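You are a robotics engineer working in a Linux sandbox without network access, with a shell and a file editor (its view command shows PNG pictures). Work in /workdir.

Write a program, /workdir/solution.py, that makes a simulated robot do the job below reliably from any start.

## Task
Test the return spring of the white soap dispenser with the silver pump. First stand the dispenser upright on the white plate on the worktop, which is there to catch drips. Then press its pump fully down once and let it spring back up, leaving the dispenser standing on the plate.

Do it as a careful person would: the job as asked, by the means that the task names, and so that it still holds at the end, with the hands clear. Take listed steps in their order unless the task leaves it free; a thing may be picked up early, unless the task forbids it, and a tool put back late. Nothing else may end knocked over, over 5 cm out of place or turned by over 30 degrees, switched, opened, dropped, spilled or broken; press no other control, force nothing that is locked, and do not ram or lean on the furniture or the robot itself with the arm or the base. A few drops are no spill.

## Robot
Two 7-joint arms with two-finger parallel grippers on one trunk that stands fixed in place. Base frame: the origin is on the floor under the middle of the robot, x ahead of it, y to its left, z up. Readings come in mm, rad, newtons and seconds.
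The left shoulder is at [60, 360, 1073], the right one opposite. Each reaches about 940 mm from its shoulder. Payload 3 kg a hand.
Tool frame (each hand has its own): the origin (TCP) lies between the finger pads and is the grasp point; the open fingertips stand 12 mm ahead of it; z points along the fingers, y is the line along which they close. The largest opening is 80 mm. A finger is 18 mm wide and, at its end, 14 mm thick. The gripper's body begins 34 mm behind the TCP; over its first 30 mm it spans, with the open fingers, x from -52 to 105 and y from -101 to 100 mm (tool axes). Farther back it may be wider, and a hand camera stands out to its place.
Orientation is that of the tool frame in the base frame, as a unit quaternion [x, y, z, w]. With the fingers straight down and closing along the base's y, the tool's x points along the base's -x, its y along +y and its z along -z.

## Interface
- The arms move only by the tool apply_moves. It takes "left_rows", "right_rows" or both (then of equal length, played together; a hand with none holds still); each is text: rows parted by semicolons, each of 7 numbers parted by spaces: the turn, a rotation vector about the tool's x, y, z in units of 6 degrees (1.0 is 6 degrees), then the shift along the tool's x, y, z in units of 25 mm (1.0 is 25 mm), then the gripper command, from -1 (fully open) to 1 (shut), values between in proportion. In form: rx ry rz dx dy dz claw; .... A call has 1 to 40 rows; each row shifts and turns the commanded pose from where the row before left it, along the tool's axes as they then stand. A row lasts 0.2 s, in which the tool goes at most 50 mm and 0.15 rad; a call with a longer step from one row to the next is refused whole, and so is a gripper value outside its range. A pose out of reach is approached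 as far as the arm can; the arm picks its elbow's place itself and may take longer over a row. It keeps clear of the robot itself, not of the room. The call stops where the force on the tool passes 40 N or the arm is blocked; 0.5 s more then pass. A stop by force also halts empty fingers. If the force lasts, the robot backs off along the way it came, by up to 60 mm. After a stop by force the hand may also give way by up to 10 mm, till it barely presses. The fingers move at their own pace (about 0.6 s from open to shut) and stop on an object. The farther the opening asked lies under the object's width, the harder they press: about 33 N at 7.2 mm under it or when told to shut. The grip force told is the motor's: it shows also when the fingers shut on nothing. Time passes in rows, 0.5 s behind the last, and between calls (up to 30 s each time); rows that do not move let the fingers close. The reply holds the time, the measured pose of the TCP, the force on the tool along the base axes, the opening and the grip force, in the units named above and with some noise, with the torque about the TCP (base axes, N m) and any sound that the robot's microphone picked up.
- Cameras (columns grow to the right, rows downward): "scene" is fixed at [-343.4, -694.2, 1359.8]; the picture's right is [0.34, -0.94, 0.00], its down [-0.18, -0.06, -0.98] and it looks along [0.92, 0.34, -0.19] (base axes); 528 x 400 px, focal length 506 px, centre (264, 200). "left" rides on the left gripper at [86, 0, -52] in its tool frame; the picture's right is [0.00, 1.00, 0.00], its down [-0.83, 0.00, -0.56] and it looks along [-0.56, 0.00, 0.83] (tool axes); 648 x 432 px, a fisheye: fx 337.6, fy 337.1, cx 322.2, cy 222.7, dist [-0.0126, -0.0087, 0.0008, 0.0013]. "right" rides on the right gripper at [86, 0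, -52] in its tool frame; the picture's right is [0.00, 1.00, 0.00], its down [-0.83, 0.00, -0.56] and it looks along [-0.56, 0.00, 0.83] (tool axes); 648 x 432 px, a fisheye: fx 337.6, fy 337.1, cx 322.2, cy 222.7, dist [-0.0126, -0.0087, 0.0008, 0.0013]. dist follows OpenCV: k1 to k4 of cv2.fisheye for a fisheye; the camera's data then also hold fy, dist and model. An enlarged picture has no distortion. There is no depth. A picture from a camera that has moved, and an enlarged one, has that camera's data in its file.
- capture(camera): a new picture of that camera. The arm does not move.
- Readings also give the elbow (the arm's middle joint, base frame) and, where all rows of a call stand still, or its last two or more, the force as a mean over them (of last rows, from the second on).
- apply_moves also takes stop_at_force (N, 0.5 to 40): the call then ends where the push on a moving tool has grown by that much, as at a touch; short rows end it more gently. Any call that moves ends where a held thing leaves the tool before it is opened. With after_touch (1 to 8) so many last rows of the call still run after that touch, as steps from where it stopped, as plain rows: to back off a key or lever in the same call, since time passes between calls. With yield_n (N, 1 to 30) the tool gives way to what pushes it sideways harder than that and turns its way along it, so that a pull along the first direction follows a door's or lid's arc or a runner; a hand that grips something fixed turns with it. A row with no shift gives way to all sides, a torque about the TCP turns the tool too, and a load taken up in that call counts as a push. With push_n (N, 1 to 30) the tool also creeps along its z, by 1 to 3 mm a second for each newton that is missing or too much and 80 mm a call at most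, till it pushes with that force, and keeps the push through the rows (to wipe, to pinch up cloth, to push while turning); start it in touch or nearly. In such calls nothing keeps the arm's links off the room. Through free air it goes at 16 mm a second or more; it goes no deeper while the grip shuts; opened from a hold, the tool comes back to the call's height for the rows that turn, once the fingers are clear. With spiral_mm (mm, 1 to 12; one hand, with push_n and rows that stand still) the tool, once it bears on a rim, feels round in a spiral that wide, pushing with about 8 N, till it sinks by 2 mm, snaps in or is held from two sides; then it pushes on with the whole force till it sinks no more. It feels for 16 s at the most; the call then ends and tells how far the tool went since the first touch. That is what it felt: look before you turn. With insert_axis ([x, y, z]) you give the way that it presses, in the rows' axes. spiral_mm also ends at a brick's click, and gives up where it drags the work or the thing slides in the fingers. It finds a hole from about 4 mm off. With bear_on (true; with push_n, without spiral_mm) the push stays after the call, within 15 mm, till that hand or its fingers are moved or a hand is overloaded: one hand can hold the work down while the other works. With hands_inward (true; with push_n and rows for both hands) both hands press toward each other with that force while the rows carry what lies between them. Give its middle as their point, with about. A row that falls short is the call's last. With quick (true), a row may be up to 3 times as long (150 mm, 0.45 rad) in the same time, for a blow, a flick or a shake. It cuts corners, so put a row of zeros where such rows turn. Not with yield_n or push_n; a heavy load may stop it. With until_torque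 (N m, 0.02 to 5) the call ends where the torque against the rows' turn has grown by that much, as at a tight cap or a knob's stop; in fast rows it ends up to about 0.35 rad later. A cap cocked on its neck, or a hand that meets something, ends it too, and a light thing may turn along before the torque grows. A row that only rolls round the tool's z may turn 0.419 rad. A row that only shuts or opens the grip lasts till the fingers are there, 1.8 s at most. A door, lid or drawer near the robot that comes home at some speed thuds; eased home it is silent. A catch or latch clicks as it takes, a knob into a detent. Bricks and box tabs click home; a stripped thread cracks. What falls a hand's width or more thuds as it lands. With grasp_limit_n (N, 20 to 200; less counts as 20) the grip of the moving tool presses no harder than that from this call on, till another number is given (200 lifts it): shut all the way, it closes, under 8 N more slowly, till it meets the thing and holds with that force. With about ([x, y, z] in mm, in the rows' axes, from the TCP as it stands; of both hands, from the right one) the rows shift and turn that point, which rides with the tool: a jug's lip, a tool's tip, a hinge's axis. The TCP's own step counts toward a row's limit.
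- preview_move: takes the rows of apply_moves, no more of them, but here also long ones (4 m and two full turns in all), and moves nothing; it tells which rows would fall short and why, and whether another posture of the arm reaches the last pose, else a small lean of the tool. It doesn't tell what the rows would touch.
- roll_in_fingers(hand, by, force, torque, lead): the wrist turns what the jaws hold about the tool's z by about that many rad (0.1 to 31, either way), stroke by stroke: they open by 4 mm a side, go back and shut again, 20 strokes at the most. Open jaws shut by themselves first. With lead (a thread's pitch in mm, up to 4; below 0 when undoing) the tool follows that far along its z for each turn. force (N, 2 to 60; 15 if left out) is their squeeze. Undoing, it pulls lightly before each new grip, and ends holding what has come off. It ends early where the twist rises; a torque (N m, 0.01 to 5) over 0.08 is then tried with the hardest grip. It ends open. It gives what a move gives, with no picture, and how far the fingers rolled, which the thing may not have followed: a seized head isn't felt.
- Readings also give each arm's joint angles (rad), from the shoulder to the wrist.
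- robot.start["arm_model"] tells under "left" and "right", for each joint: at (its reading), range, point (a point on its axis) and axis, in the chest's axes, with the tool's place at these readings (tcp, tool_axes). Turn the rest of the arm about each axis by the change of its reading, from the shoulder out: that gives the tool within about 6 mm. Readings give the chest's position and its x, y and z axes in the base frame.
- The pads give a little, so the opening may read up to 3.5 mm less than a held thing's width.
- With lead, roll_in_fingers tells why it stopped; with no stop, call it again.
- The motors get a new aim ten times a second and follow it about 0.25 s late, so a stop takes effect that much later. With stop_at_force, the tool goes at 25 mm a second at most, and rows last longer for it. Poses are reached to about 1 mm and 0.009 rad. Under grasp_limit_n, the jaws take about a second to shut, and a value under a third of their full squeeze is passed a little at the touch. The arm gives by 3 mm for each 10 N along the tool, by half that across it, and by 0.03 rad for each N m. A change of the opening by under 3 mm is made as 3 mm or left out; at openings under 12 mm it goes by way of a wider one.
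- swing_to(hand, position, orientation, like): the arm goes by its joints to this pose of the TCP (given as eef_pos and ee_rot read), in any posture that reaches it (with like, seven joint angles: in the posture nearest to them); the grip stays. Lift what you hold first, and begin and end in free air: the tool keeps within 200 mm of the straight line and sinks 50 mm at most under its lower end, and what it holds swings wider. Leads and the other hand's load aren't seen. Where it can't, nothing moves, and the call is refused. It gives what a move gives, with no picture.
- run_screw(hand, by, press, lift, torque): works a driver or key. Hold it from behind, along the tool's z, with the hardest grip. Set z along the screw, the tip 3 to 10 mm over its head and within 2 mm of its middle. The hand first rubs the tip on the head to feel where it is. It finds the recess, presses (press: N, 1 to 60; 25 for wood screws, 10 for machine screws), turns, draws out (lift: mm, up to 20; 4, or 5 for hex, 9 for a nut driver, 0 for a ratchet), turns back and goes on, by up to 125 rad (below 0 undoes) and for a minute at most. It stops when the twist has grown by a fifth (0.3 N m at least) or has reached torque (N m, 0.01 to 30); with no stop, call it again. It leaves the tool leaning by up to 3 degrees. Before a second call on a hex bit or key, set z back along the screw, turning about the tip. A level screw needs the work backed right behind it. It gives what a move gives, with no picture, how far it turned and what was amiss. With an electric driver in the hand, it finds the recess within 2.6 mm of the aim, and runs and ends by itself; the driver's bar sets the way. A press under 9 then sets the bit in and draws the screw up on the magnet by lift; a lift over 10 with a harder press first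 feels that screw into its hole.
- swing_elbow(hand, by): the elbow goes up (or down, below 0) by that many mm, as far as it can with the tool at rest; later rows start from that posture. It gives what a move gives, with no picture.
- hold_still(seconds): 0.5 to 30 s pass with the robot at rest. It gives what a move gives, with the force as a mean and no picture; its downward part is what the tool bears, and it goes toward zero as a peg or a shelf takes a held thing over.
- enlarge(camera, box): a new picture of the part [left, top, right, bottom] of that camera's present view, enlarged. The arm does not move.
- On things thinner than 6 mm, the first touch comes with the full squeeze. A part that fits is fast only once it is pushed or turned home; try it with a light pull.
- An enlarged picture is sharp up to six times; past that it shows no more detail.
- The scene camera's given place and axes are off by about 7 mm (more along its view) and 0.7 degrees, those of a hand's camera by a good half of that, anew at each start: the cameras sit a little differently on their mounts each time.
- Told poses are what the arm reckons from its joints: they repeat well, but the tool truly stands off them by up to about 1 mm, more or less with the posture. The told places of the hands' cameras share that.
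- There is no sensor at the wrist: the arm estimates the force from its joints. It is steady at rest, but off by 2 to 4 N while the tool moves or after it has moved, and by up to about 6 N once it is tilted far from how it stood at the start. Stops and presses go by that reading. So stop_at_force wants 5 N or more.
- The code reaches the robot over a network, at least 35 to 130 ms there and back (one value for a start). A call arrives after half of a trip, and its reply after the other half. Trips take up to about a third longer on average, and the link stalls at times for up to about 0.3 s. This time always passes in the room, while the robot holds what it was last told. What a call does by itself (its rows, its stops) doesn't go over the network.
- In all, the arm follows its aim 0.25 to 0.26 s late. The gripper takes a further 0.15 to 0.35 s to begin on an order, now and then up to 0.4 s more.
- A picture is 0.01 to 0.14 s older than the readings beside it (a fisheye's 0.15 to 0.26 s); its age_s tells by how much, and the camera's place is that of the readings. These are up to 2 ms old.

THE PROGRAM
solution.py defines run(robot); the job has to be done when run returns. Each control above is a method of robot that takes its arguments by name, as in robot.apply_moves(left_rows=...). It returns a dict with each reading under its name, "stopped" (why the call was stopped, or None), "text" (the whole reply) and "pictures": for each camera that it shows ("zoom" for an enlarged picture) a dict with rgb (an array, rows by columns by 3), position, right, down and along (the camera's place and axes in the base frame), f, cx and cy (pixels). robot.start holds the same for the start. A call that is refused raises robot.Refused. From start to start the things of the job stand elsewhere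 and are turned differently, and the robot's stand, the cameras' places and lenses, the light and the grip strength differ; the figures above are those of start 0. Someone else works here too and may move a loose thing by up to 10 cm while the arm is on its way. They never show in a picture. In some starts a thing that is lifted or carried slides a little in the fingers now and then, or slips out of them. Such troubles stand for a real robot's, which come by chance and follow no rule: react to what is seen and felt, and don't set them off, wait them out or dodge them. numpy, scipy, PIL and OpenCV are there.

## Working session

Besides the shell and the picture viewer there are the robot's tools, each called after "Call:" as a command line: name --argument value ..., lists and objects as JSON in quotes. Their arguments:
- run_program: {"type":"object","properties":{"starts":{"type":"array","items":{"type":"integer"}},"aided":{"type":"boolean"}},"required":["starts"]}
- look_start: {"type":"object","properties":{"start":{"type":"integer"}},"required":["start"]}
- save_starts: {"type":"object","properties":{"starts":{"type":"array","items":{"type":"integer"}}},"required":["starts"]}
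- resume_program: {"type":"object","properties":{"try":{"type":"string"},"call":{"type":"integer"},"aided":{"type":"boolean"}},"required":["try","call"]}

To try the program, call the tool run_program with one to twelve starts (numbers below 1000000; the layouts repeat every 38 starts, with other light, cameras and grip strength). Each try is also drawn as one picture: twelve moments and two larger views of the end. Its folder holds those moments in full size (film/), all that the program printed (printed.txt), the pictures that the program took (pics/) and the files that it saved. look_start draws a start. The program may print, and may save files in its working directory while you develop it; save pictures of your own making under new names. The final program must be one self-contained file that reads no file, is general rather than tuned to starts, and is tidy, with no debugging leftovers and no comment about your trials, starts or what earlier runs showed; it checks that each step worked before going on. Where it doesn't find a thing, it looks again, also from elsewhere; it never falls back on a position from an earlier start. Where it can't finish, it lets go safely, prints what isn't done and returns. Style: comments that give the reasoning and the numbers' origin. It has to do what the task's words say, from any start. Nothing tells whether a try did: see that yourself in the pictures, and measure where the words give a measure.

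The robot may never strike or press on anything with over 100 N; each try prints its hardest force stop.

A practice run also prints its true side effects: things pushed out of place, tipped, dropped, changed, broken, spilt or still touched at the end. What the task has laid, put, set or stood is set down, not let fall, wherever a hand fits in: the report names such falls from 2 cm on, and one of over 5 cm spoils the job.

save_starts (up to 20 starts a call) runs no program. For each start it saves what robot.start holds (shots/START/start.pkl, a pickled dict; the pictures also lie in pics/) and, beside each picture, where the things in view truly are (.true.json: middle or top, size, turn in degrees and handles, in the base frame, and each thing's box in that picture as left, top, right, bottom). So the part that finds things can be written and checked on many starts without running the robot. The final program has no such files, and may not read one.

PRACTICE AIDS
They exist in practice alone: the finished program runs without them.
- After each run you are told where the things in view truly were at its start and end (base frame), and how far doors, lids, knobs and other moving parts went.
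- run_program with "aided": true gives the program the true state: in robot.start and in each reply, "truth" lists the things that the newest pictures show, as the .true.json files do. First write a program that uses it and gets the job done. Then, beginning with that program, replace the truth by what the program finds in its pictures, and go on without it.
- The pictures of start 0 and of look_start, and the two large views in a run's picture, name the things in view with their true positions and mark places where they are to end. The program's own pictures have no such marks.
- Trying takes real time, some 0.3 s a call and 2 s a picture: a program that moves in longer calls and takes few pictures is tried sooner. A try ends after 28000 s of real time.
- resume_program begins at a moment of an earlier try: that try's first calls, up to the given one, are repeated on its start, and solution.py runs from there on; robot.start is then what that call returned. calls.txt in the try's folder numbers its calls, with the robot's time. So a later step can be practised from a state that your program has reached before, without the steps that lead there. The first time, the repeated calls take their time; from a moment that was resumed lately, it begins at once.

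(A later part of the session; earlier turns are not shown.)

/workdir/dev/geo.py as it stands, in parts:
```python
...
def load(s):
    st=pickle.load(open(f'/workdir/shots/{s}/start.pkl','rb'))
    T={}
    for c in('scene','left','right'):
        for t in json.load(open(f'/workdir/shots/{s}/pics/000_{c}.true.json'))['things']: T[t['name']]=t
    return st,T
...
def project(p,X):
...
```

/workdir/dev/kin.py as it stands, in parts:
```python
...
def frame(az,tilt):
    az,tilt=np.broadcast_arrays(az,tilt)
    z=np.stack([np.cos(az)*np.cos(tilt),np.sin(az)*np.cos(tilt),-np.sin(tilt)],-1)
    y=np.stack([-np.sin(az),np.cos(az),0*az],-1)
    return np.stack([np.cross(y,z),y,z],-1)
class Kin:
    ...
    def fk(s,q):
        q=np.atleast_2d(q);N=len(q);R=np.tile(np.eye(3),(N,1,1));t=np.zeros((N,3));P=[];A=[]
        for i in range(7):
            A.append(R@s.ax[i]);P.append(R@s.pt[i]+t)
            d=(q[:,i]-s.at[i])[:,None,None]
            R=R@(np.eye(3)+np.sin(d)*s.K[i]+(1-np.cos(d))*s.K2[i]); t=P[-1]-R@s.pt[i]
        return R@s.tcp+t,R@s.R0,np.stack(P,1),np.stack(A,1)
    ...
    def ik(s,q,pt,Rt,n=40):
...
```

Call:
run_program --starts '[0]' --aided false

```text
start 0: the program ran to its end; ended at 64 s after 48 calls; force stops 0; side effects: none; picture: runs/005_start0/film.png
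truly, at the start (base frame, mm): soap dispenser middle [699.0, -719.0, 974.0], turned -97.0 degrees; side plate middle [703.0, 301.0, 919.0], turned 10.0 degrees; soap pump middle [687.0, -718.0, 1067.0], slid to -0.0 (shut 0.0, open 13.0); front left ring key middle [660.0, -48.0, 916.0], slid to -0.0 (shut 0.0, open 2.0); front right ring key middle [660.0, -98.0, 916.0], slid to -0.0 (shut 0.0, open 2.0); back left ring key middle [660.0, -148.0, 916.0], slid to -0.0 (shut 0.0, open 2.0); back right ring key middle [660.0, -198.0, 916.0], slid to -0.0 (shut 0.0, open 2.0)
truly, at the end (base frame, mm): soap dispenser middle [699.0, -719.0, 974.0], turned -97.0 degrees; side plate middle [703.0, 301.0, 919.0], turned 10.0 degrees; soap pump middle [687.0, -718.0, 1067.0], slid to -0.0 (shut 0.0, open 13.0); front left ring key middle [660.0, -48.0, 916.0], slid to -0.0 (shut 0.0, open 2.0); front right ring key middle [660.0, -98.0, 916.0], slid to -0.0 (shut 0.0, open 2.0); back left ring key middle [660.0, -148.0, 916.0], slid to -0.0 (shut 0.0, open 2.0); back right ring key middle [660.0, -198.0, 916.0], slid to -0.0 (shut 0.0, open 2.0); hob minus key middle [660.0, -278.0, 916.0], slid to -0.0 (shut 0.0, open 2.0); oven function dial middle [542.0, 19.0, 783.0], turned to 0.0 degrees (shut 0.0, open 180.0); hob plus key middle [660.0, -318.0, 916.0], slid to -0.0 (shut 0.0, open 2.0)
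truly, parts that move: soap pump slides from 0 (shut) to 13 (open) mm: -0 at the start, -0 to -0 on the way, -0 at the end; front left ring key slides from 0 (shut) to 2 (open) mm: -0 at the start, -0 to -0 on the way, -0 at the end; front right ring key slides from 0 (shut) to 2 (open) mm: -0 at the start, -0 to -0 on the way, -0 at the end; back left ring key slides from 0 (shut) to 2 (open) mm: -0 at the start, -0 to -0 on the way, -0 at the end; back right ring key slides from 0 (shut) to 2 (open) mm: -0 at the start, -0 to -0 on the way, -0 at the end; hob power key slides from 0 (shut) to 2 (open) mm: -0 at the start, -0 to -0 on the way, -0 at the end; hob plus key slides from 0 (shut) to 2 (open) mm: -0 at the start, -0 to -0 on the way, -0 at the end; hob minus key slides from 0 (shut) to 2 (open) mm: -0 at the start, -0 to -0 on the way, -0 at the end
d fall short: row 9, 10, 11 (row 9: the arm would meet the other arm; short by 35.0 mm and 0.0 rad; another posture of the arm reaches the last pose)
right [ 600. -100. 1150.] 60 32 -> [ 0.7  1.  -1.8] [-0.1 -0.4 -0.3] None 10 3.0 [-1.883, 0.197, 2.328, 2.257, 1.251, 0.433, -1.689] 
right [ 550. -400. 1150.] 60 32 -> [-1.2 -1.1  1.4] [-0.   0.4  0. ] None 9 2.8 [-2.402, 0.581, 2.178, 2.412, 0.66, 0.84, -1.662] 
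right [ 550. -550. 1150.] 0 32 -> [-0.2  1.  -0.4] [-0.1  0.2  0.2] None 9 3.2 [-2.667, 0.524, 2.421, 2.597, 0.798, -0.047, -1.168] 
right [ 550. -550. 1150.] -60 32 -> [-0.7  0.   0. ] [ 0.1 -0.2  0.3] None 9 4.9 [-2.402, 0.553, 2.311, 2.442, -1.592, 1.077, 1.806] 
right [ 330. -400. 1280.] 0 90 -> [1.2 0.  0.5] [-0.   0.  -0.1] None 12 3.8 [-2.203, 1.082, 2.651, 2.211, -0.459, 1.922, 0.524] 
left [ 550.  100. 1200.] -20 60 -> [-0.5  0.  -1.2] [-0.1  0.3  0.2] None 10 2.9 [0.679, -0.295, -0.164, 2.232, -0.202, 0.696, 0.281] 
left [ 680.  -50. 1150.] -30 32 -> [0.2 1.6 1.6] [-0.1  0.2 -0. ] None 6 2.6 [0.731, 0.279, -0.215, 1.93, -0.367, -0.077, 0.417] 
left [ 680.  200. 1150.] -10 32 -> [ 0.1 -1.  -1.8] [ 0.  -0.1 -0.3] None 8 3.1 [1.728, 0.129, -1.583, 2.3, -0.49, -0.202, 0.581] 
left [ 550.  280. 1150.] 0 32 -> [ 0.1  0.5 -0.1] [ 0.3 -0.2  0.2] None 5 1.8 [2.761, 0.489, -2.756, 2.724, -0.698, -0.199, 0.817] 
left [ 500.  280. 1150.] 30 32 -> [ 0.1 -0.3  0.1] [-0.1 -0.1 -0.2] None 5 1.9 [2.651, 0.845, -2.402, 2.763, -0.466, 0.307, 1.203] 
left [ 450.  280. 1150.] 80 32 -> [ 0.2  0.3 -0.2] [-0.   0.1 -0.1] None 8 2.3 [2.395, 0.915, -2.03, 2.416, -0.234, 1.23, 1.628] 
left [ 330.  330. 1280.] 0 90 -> [-0.1 -0.5  0.8] [0.1 0.1 0.2] None 14 3.5 [2.47, 0.969, -2.754, 2.232, 0.328, 1.829, -0.363] 
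[[ 619.45533792    7.43780102 1197.9615346 ]]
time: 64.3
left_eef_pos: [619.8, 6.9, 1198.3]
left_ee_rot: [0.064, 0.873, -0.43, 0.221]
left_contact_force: [-0.3, 1.2, 2.0]
left_wrist_torque: [0.13, 0.36, 0.26]
left_finger_gap: 79.9
left_finger_force: 0.0
left_joint angles: [1.25, 0.002, -0.749, 1.997, 1.194, 0.6, -0.497]
left_elbow: [132.9, 320.0, 1388.9]
right_eef_pos: [331.4, -399.6, 1279.9]
right_ee_rot: [-0.001, 1.0, 0.0, 0.001]
right_contact_force: [1.4, 0.3, -0.8]
right_wrist_torque: [0.11, 0.21, -0.01]
right_finger_gap: 79.9
right_finger_force: 0.0
right_joint angles: [-2.201, 1.084, 2.649, 2.213, -0.461, 1.92, 0.525]
right_elbow: [-53.0, -581.1, 1285.0]
chest position: [-0.2, -0.2, 1072.9]
chest axes: [[1.0, 0.0, 0.0], [0.0, 1.0, 0.0], [0.0, 0.0, 1.0]]
```

```bash
cd /workdir; head -14 runs/005_start0/printed.txt | cut -c1-420; ls runs/005_start0
```

```text
left [ 330.  330. 1280.] 0 90 -> [ 0.   0.2 -0.3] [ 0.2 -0.1  0.1] None 12 3.1 [0.518, -0.883, -0.218, 2.255, -0.168, 1.754, 0.346] 
right [ 450. -500. 1200.] -20 70 -> [-0.6 -0.4 -0.1] [ 0.   0.3 -0.1] None 6 1.9 [-0.147, -0.677, -0.159, 2.466, -0.143, 1.007, 0.115] 
right [ 560. -600. 1150.] -20 32 -> [-0.4  0.9  2.2] [ 0.1 -0.1 -0. ] None 6 1.9 [-0.031, -0.272, -0.459, 2.599, -0.195, -0.218, 0.023] 
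right [ 640. -650. 1150.] -60 32 -> [ 1.1 -0.7 -0.9] [-0.2 -0.1  0.1] None 6 2.7 [-2.087, -0.846, 1.564, 2.168, 0.691, 0.185, 0.276] 
right [ 640. -650. 1150.] -97 32 -> [-1.   0.2  0. ] [ 0.1 -0.2  0.4] None 6 1.9 [-2.238, -1.333, 1.41, 1.841, 0.524, 0.946, 0.965] 
right [ 700. -500. 1150.] -40 32 -> [0.3 0.1 1.1] [-0.3  0.6 -0.1] None 9 2.6 [-1.855, -0.714, 1.611, 2.168, 0.705, 0.106, 0.122] 
right [ 730. -300. 1150.] 0 32 -> [-0.3  0.8 -0.1] [ 0.  -0.2  0. ] None 6 2.2 [-2.147, -0.148, 2.283, 2.201, 0.36, -0.171, -0.185] 
right [ 730. -100. 1150.] 20 32 -> [ 0.  -0.1 -1.3] [ 0.2 -0.3 -0.2] None 6 2.3 [-2.389, -0.244, 2.854, 1.969, 0.824, -0.101, -0.702] 
right [ 730.  100. 1150.] 40 32 -> [ 0.6 -2.1  0.5] [-0.1  0.4  0.3] None 6 2.7 [-2.014, -0.574, 2.543, 1.511, 1.21, 0.262, -0.974] 
right [ 680.  220. 1150.] 50 32 -> [-1.   0.   0.1] [ 0.1  0.1 -0.1] None 4 1.6 [-1.861, -0.737, 2.435, 1.319, 1.271, 0.374, -0.93] 
{'stopped': None, 'text': 'right hand would fall short: row 4, 5, 6, 7 (row 4: the arm is stretched; short by 23.0 mm and 0.0 rad; no clear posture reaches the last pose from here)', 'right hand would fall short': 'row 4, 5, 6, 7 (row 4: the arm is stretched; short by 23.0 mm and 0.0 rad; no clear posture reaches the last pose from here)', 'pictures': {}}
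right hand would fall short: row 9, 10, 11, 12, 13, 14, 15, 16, 17, 18 (row 9: the arm is stretched; short by 0.0 mm and 0.105 rad; no clear posture reaches the last pose from here)
right hand would fall short: row 9, 10, 11 (row 9: the arm would meet the other arm; short by 35.0 mm and 0.0 rad; another posture of the arm reaches the last pose)
right [ 600. -100. 1150.] 60 32 -> [ 0.7  1.  -1.8] [-0.1 -0.4 -0.3] None 10 3.0 [-1.883, 0.197, 2.328, 2.257, 1.251, 0.433, -1.689] 
calls.txt
elbow.pkl
film
film.png
pics
printed.txt
solution.py
```

```bash
cd /workdir; cat >> dev/geo.py <<'E'
def kitchen_truth(s):
    st,T=load(s)
    return st,T
def Kframe(key,ang):
    u=np.array([np.cos(ang),np.sin(ang),0]);v=np.array([-u[1],u[0],0])
    return np.array([key[0],key[1],0])-35*u-135*v,u,v
E
python3 - <<'E'
import sys; sys.path.insert(0,'/workdir/dev')
from geo import *
boxes=[(-92,510,-1200,656,905,910),(170,510,333,656,1355,2000),(170,510,-1200,-300,1355,2000),(60,510,-300,300,1635,1700),(-130,510,660,1200,0,1800),(285,465,413,593,910,1160),(330,510,-460,-180,910,1230),(130,510,-1200,-850,910,1110)]
ims=[]
for s,ang,c in((1,0,'scene'),(10,45,'scene'),(3,45,'scene'),(22,0,'scene'),(12,45,'scene'),(13,0,'scene')):
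    st,T=load(s);o,u,v=Kframe(T['front left ring key']['centre'],np.radians(ang));p=st['pictures'][c]
    im=cv2.resize((255*(p['rgb']/255.)**.6).astype(np.uint8),None,fx=1.25,fy=1.25)
    for b in boxes:
        C=np.array([[b[i],b[2+j],b[4+k]] for i in(0,1) for j in (0,1) for k in(0,1)],float)
        for i in range(8):
            for d in(1,2,4):
                if not i&d:
                    L=np.linspace(C[i],C[i|d],40);X=o+L[:,:1]*u+L[:,1:2]*v+L[:,2:]*[0,0,1]
                    X=X[(X-p['position'])@p['along']>200]
                    if len(X)>1: cv2.polylines(im,[(project(p,X)*1.25).astype(np.int32)],False,(0,255,0),1)
    ims.append(im)
cv2.imwrite('pics/t.png',np.vstack([np.hstack(ims[:3]),np.hstack(ims[3:])])[:,:,::-1])
E
```

```text
(no output)
```

View /workdir/pics/t.png

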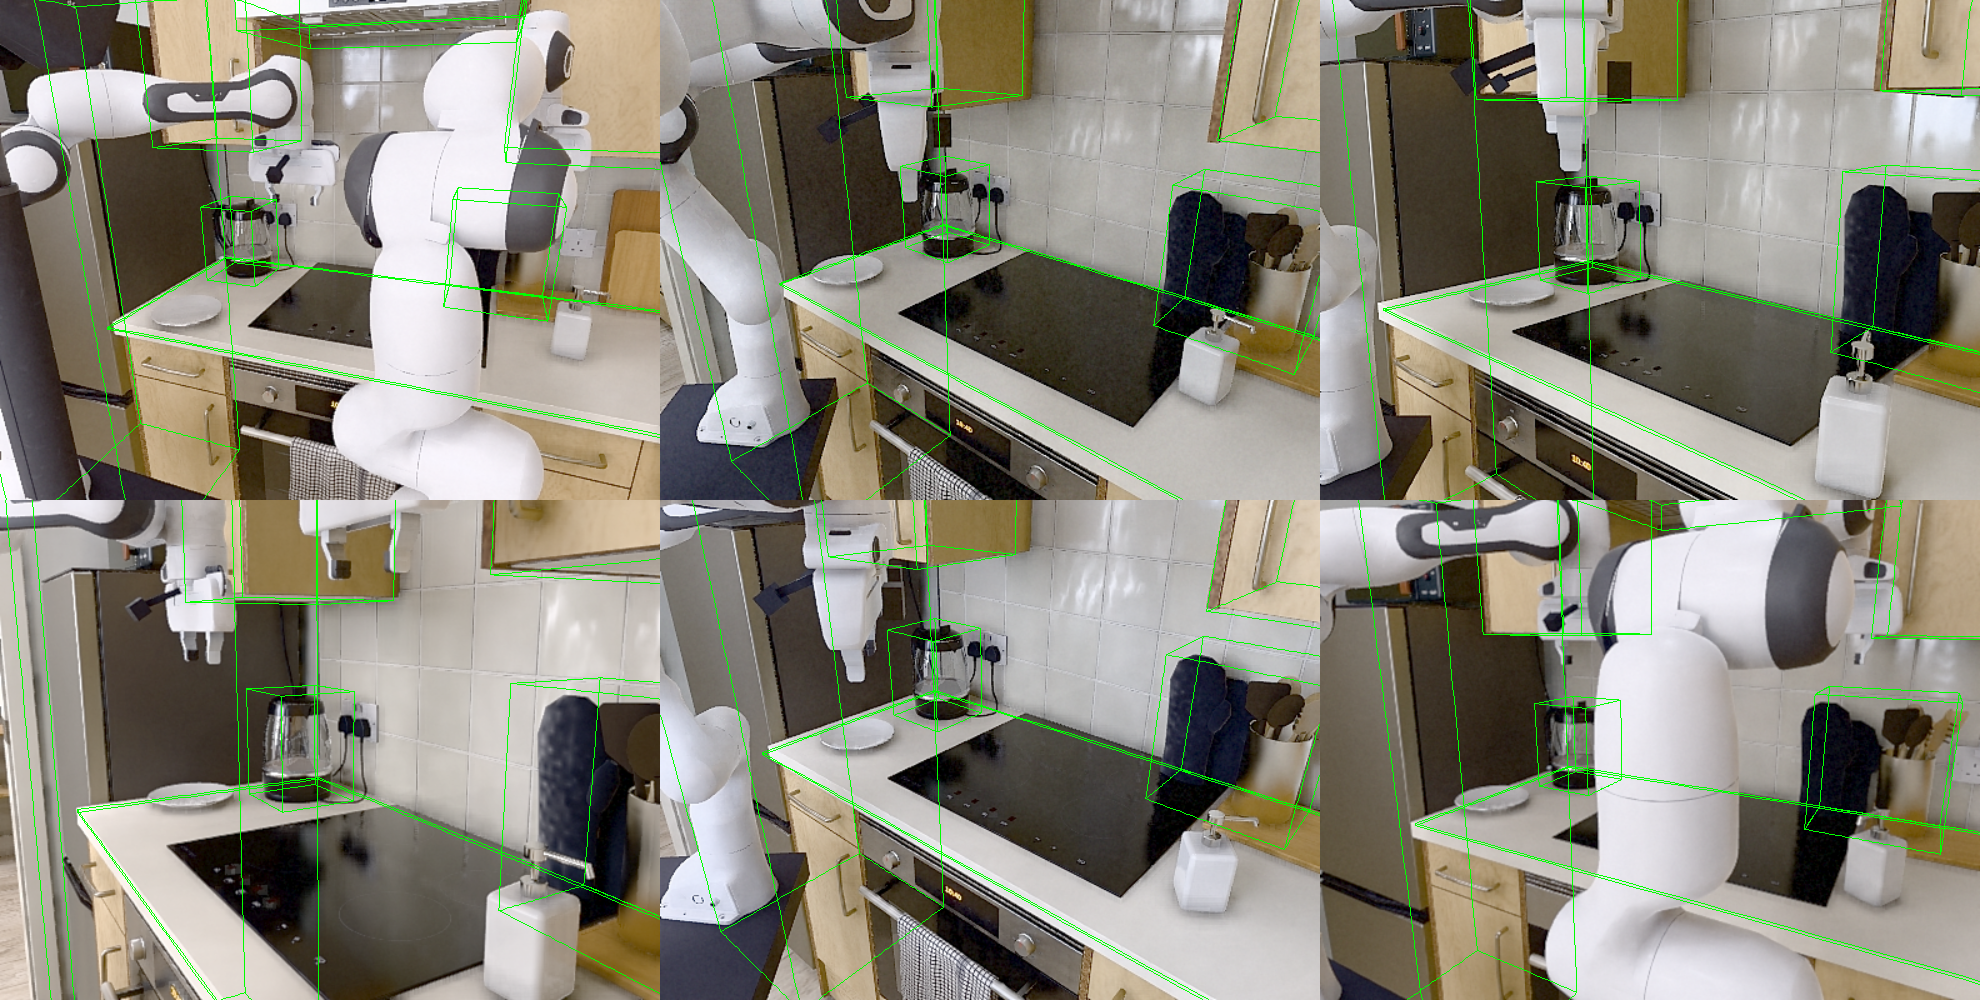

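```bash
cd /workdir; python3 - <<'E'
import sys; sys.path.insert(0,'/workdir/dev')
from geo import *
ims=[]
for s,c in ((1,'right'),(2,'right'),(9,'right'),(13,'right'),(16,'right'),(4,'left'),(9,'left'),(13,'left'),(5,'right'),(11,'left'),(20,'right'),(26,'right')):
    st,T=load(s);p=st['pictures'][c]
    f=cv2.GaussianBlur(p['rgb'].astype(np.float32),(0,0),1.0)+6
    w=np.log(f[...,2]/f[...,0]); L=f.mean(2)
    m=np.median(w[L>np.percentile(L,60)])
    ims.append(cv2.resize(np.clip(100+(w-m)*600,0,255).astype(np.uint8),None,fx=.75,fy=.75))
cv2.imwrite('pics/t.png',np.vstack([np.hstack(ims[i:i+4]) for i in(0,4,8)]))
E
```

```text
(no output)
```

View /workdir/pics/t.png

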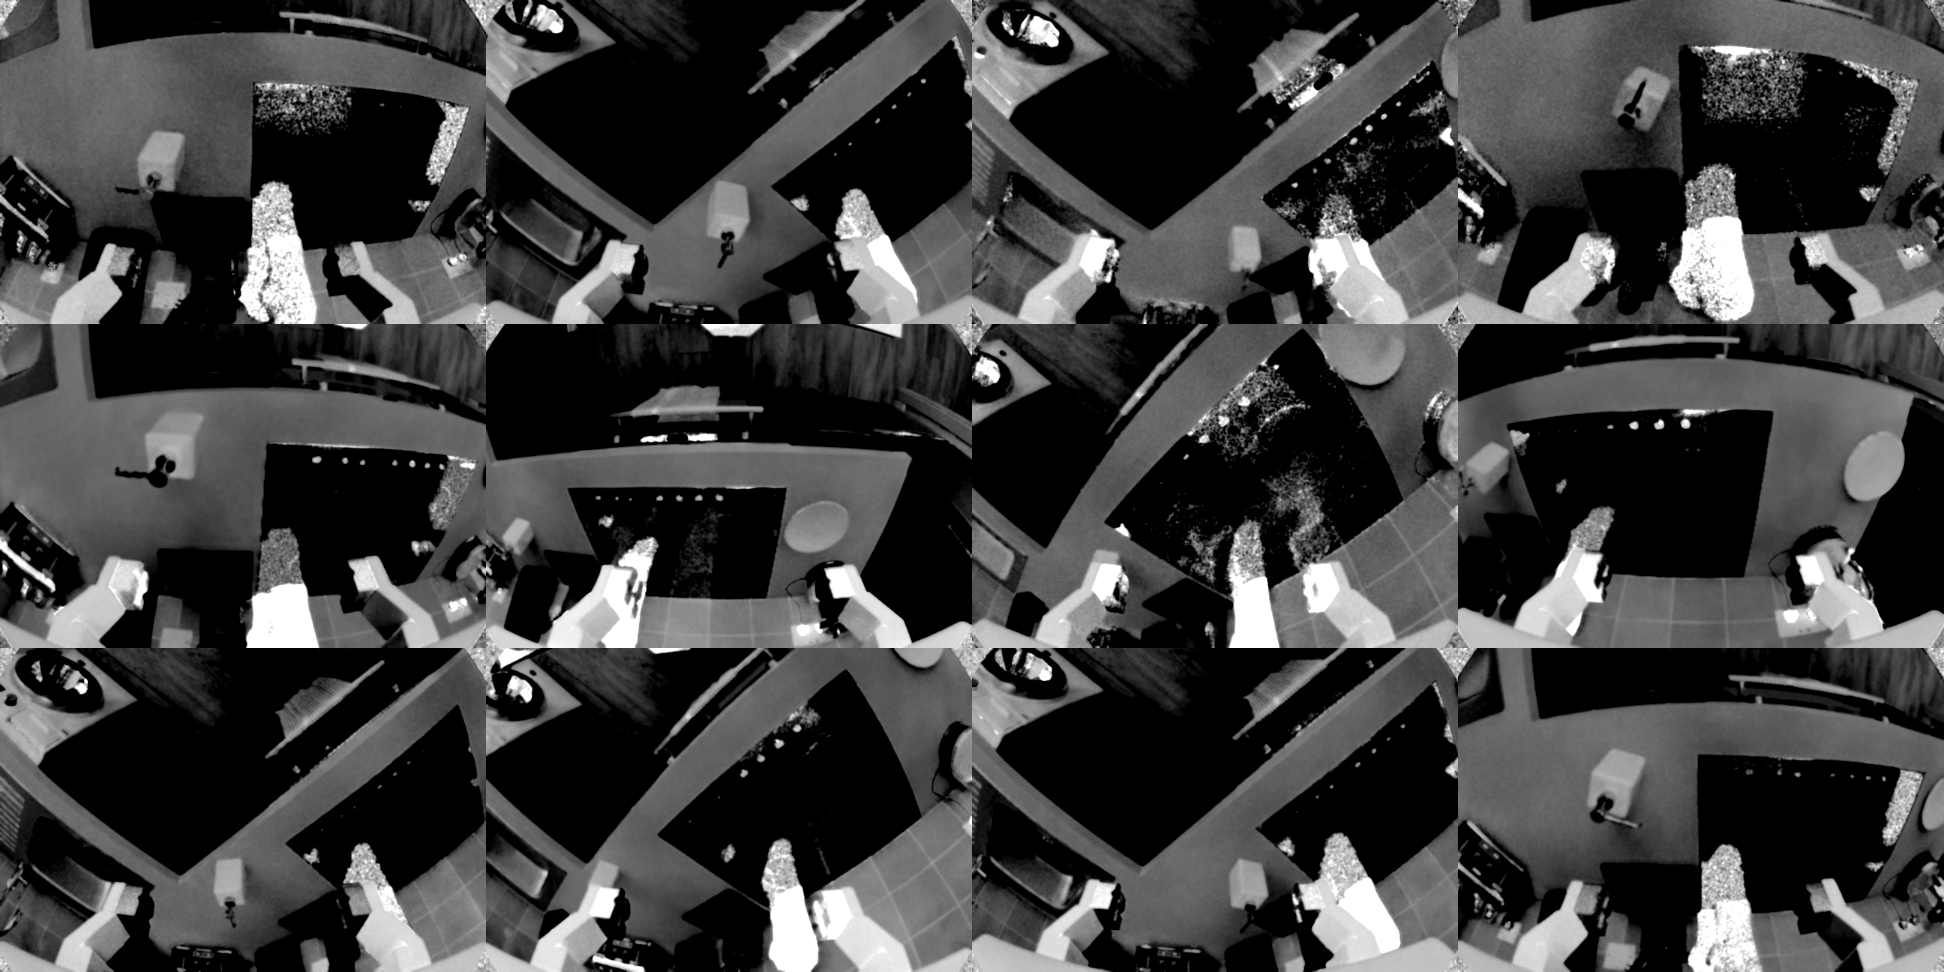

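```bash
cd /workdir; cat > dev/map.py <<'E'
import sys; sys.path.insert(0,'/workdir/dev')
from geo import *; from kin import *
rng=np.random.default_rng(0)
st,T=load(0)
k=Kin(st['arm_model']['left'],np.array(st['chest position']))
ds=list(range(-180,181,15))
for tilt,z in((33,1010),(60,1130)):
  print('     ',' '.join('%4d'%d for d in ds))
  for r in range(300,950,50):
    out=[]
    for d in ds:
        q,e=k.ik(rng.uniform(k.lo,k.hi,(100,7)),np.array([60+r,360,z]),frame(np.radians(d),np.radians(tilt)),30)
        el=k.fk(q)[2][:,3,2]; ok=(e<1)&(el>1120)
        m=np.minimum(q-k.lo,k.hi-q)[:,[1,3,4,5,6]]; m[:,1]=np.minimum(m[:,1],q[:,3]-.467)
        out.append('%4.1f'%m.min(1)[ok].max() if ok.any() else '   .')
    print('%4d '%r,' '.join(out))
E
python3 dev/map.py
```

```text
      -180 -165 -150 -135 -120 -105  -90  -75  -60  -45  -30  -15    0   15   30   45   60   75   90  105  120  135  150  165  180
 300   0.8  0.7  0.7  0.6  0.5  0.5  0.4  0.2  0.0  0.1  0.1  0.0    .  0.0  0.1  0.1    .  0.1  0.3  0.5  0.6  0.7  0.8  0.8  0.8
 350   0.9  0.9  0.8  0.8  0.7  0.6  0.5  0.3  0.2  0.1  0.2  0.1  0.1  0.1  0.1  0.2  0.1  0.2  0.3  0.4  0.6  0.7  0.8  0.9  0.9
 400   0.9  1.0  1.0  0.9  0.8  0.8  0.6  0.4  0.3  0.2  0.3  0.2  0.2  0.2  0.3  0.2  0.2  0.3  0.5  0.4  0.5  0.6  0.8  0.9  1.0
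 450   0.9  1.1  1.1  1.1  1.0  0.9  0.7  0.6  0.4  0.3  0.5  0.4  0.3  0.4  0.5  0.3  0.3  0.4  0.5  0.3  0.4  0.6  0.6  0.8  1.0
 500   0.9  0.9  1.1  1.1  1.2  1.0  0.9  0.7  0.6  0.5  0.6  0.5  0.4  0.5  0.5  0.4  0.5  0.6  0.4  0.2  0.4  0.5  0.7  0.8  0.9
 550   0.6  0.7  0.8  1.0  1.2  1.2  1.1  0.9  0.7  0.6  0.7  0.6  0.5  0.5  0.7  0.5  0.6  0.6  0.5  0.4  0.2  0.4  0.6  0.6  0.6
 600     .    .  0.4  0.7  1.0  1.2  1.2  1.0  0.9  0.8  0.8  0.7  0.6  0.6  0.4  0.7  0.7  0.6  0.5  0.5  0.4  0.2  0.2    .    .
 650     .    .    .    .  0.6  0.9  1.1  1.2  1.1  1.0  0.9  0.7  0.6  0.7  0.6  0.7  0.7  0.6  0.3  0.4  0.2    .    .    .    .
 700     .    .    .    .    .  0.6  0.9  1.2  1.2  1.1  1.1  0.8  0.7  0.7  0.6  0.8  0.7  0.6  0.4  0.4    .    .    .    .    .
 750     .    .    .    .    .    .  0.6  0.9  1.1  1.2  1.1  0.9  0.8  0.7  0.7  0.8  0.6  0.6  0.5    .    .    .    .    .    .
 800     .    .    .    .    .    .    .  0.6  0.9  1.0  1.1  0.9  0.8  0.7  0.7  0.8  0.6  0.5    .    .    .    .    .    .    .
 850     .    .    .    .    .    .    .    .  0.5  0.8  0.9  0.8  0.8  0.7  0.7  0.7  0.5    .    .    .    .    .    .    .    .
 900     .    .    .    .    .    .    .    .    .  0.3  0.6  0.7  0.6  0.7  0.6  0.3    .    .    .    .    .    .    .    .    .
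      -180 -165 -150 -135 -120 -105  -90  -75  -60  -45  -30  -15    0   15   30   45   60   75   90  105  120  135  150  165  180
 300   0.7  0.7  0.7  0.6  0.6  0.6  0.5  0.4  0.3  0.3  0.2  0.2  0.1  0.2  0.2  0.3  0.3  0.3  0.4  0.5  0.5  0.6  0.7  0.7  0.7
 350   0.9  0.9  0.8  0.8  0.7  0.7  0.6  0.5  0.4  0.4  0.3  0.3  0.2  0.3  0.3  0.3  0.4  0.4  0.5  0.6  0.5  0.6  0.5  0.9  0.9
 400   1.0  1.0  0.9  0.9  0.9  0.8  0.7  0.6  0.6  0.5  0.4  0.4  0.4  0.4  0.4  0.4  0.5  0.5  0.6  0.6  0.4  0.6  0.8  0.8  1.0
 450   1.0  1.0  1.1  1.1  1.0  0.9  0.9  0.8  0.7  0.6  0.5  0.5  0.5  0.5  0.5  0.5  0.6  0.7  0.8  0.7  0.5  0.6  0.7  0.8  1.0
 500   1.0  1.1  1.2  1.2  1.1  1.1  1.0  0.9  0.8  0.7  0.7  0.6  0.6  0.6  0.7  0.7  0.7  0.8  0.7  0.7  0.6  0.5  0.7  0.8  1.0
 550   0.9  1.0  1.0  1.1  1.2  1.3  1.1  1.0  1.0  0.9  0.8  0.8  0.8  0.8  0.8  0.8  0.9  1.0  0.8  0.6  0.5  0.4  0.6  0.8  0.9
 600   0.6  0.6  0.7  0.9  1.0  1.2  1.3  1.2  1.1  1.0  1.0  0.9  0.9  0.9  0.9  1.0  1.0  0.9  0.8  0.7  0.5  0.4  0.5  0.6  0.6
 650     .    .  0.2  0.5  0.7  0.9  1.1  1.2  1.3  1.2  1.1  1.1  1.1  1.1  1.1  1.1  1.1  0.9  0.7  0.6  0.5  0.3  0.1    .    .
 700     .    .    .    .    .  0.5  0.8  1.0  1.1  1.2  1.3  1.3  1.2  1.3  1.3  1.2  1.1  0.9  0.7  0.5    .    .    .    .    .
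 750     .    .    .    .    .    .  0.3  0.7  0.9  1.0  1.1  1.1  1.2  1.1  1.1  1.0  0.9  0.7  0.3    .    .    .    .    .    .
 800     .    .    .    .    .    .    .    .  0.4  0.7  0.8  0.9  0.9  0.9  0.8  0.7  0.4    .    .    .    .    .    .    .    .
 850     .    .    .    .    .    .    .    .    .    .  0.3  0.5  0.5  0.5  0.3    .    .    .    .    .    .    .    .    .    .
 900     .    .    .    .    .    .    .    .    .    .    .    .    .    .    .    .    .    .    .    .    .    .    .    .    .
```

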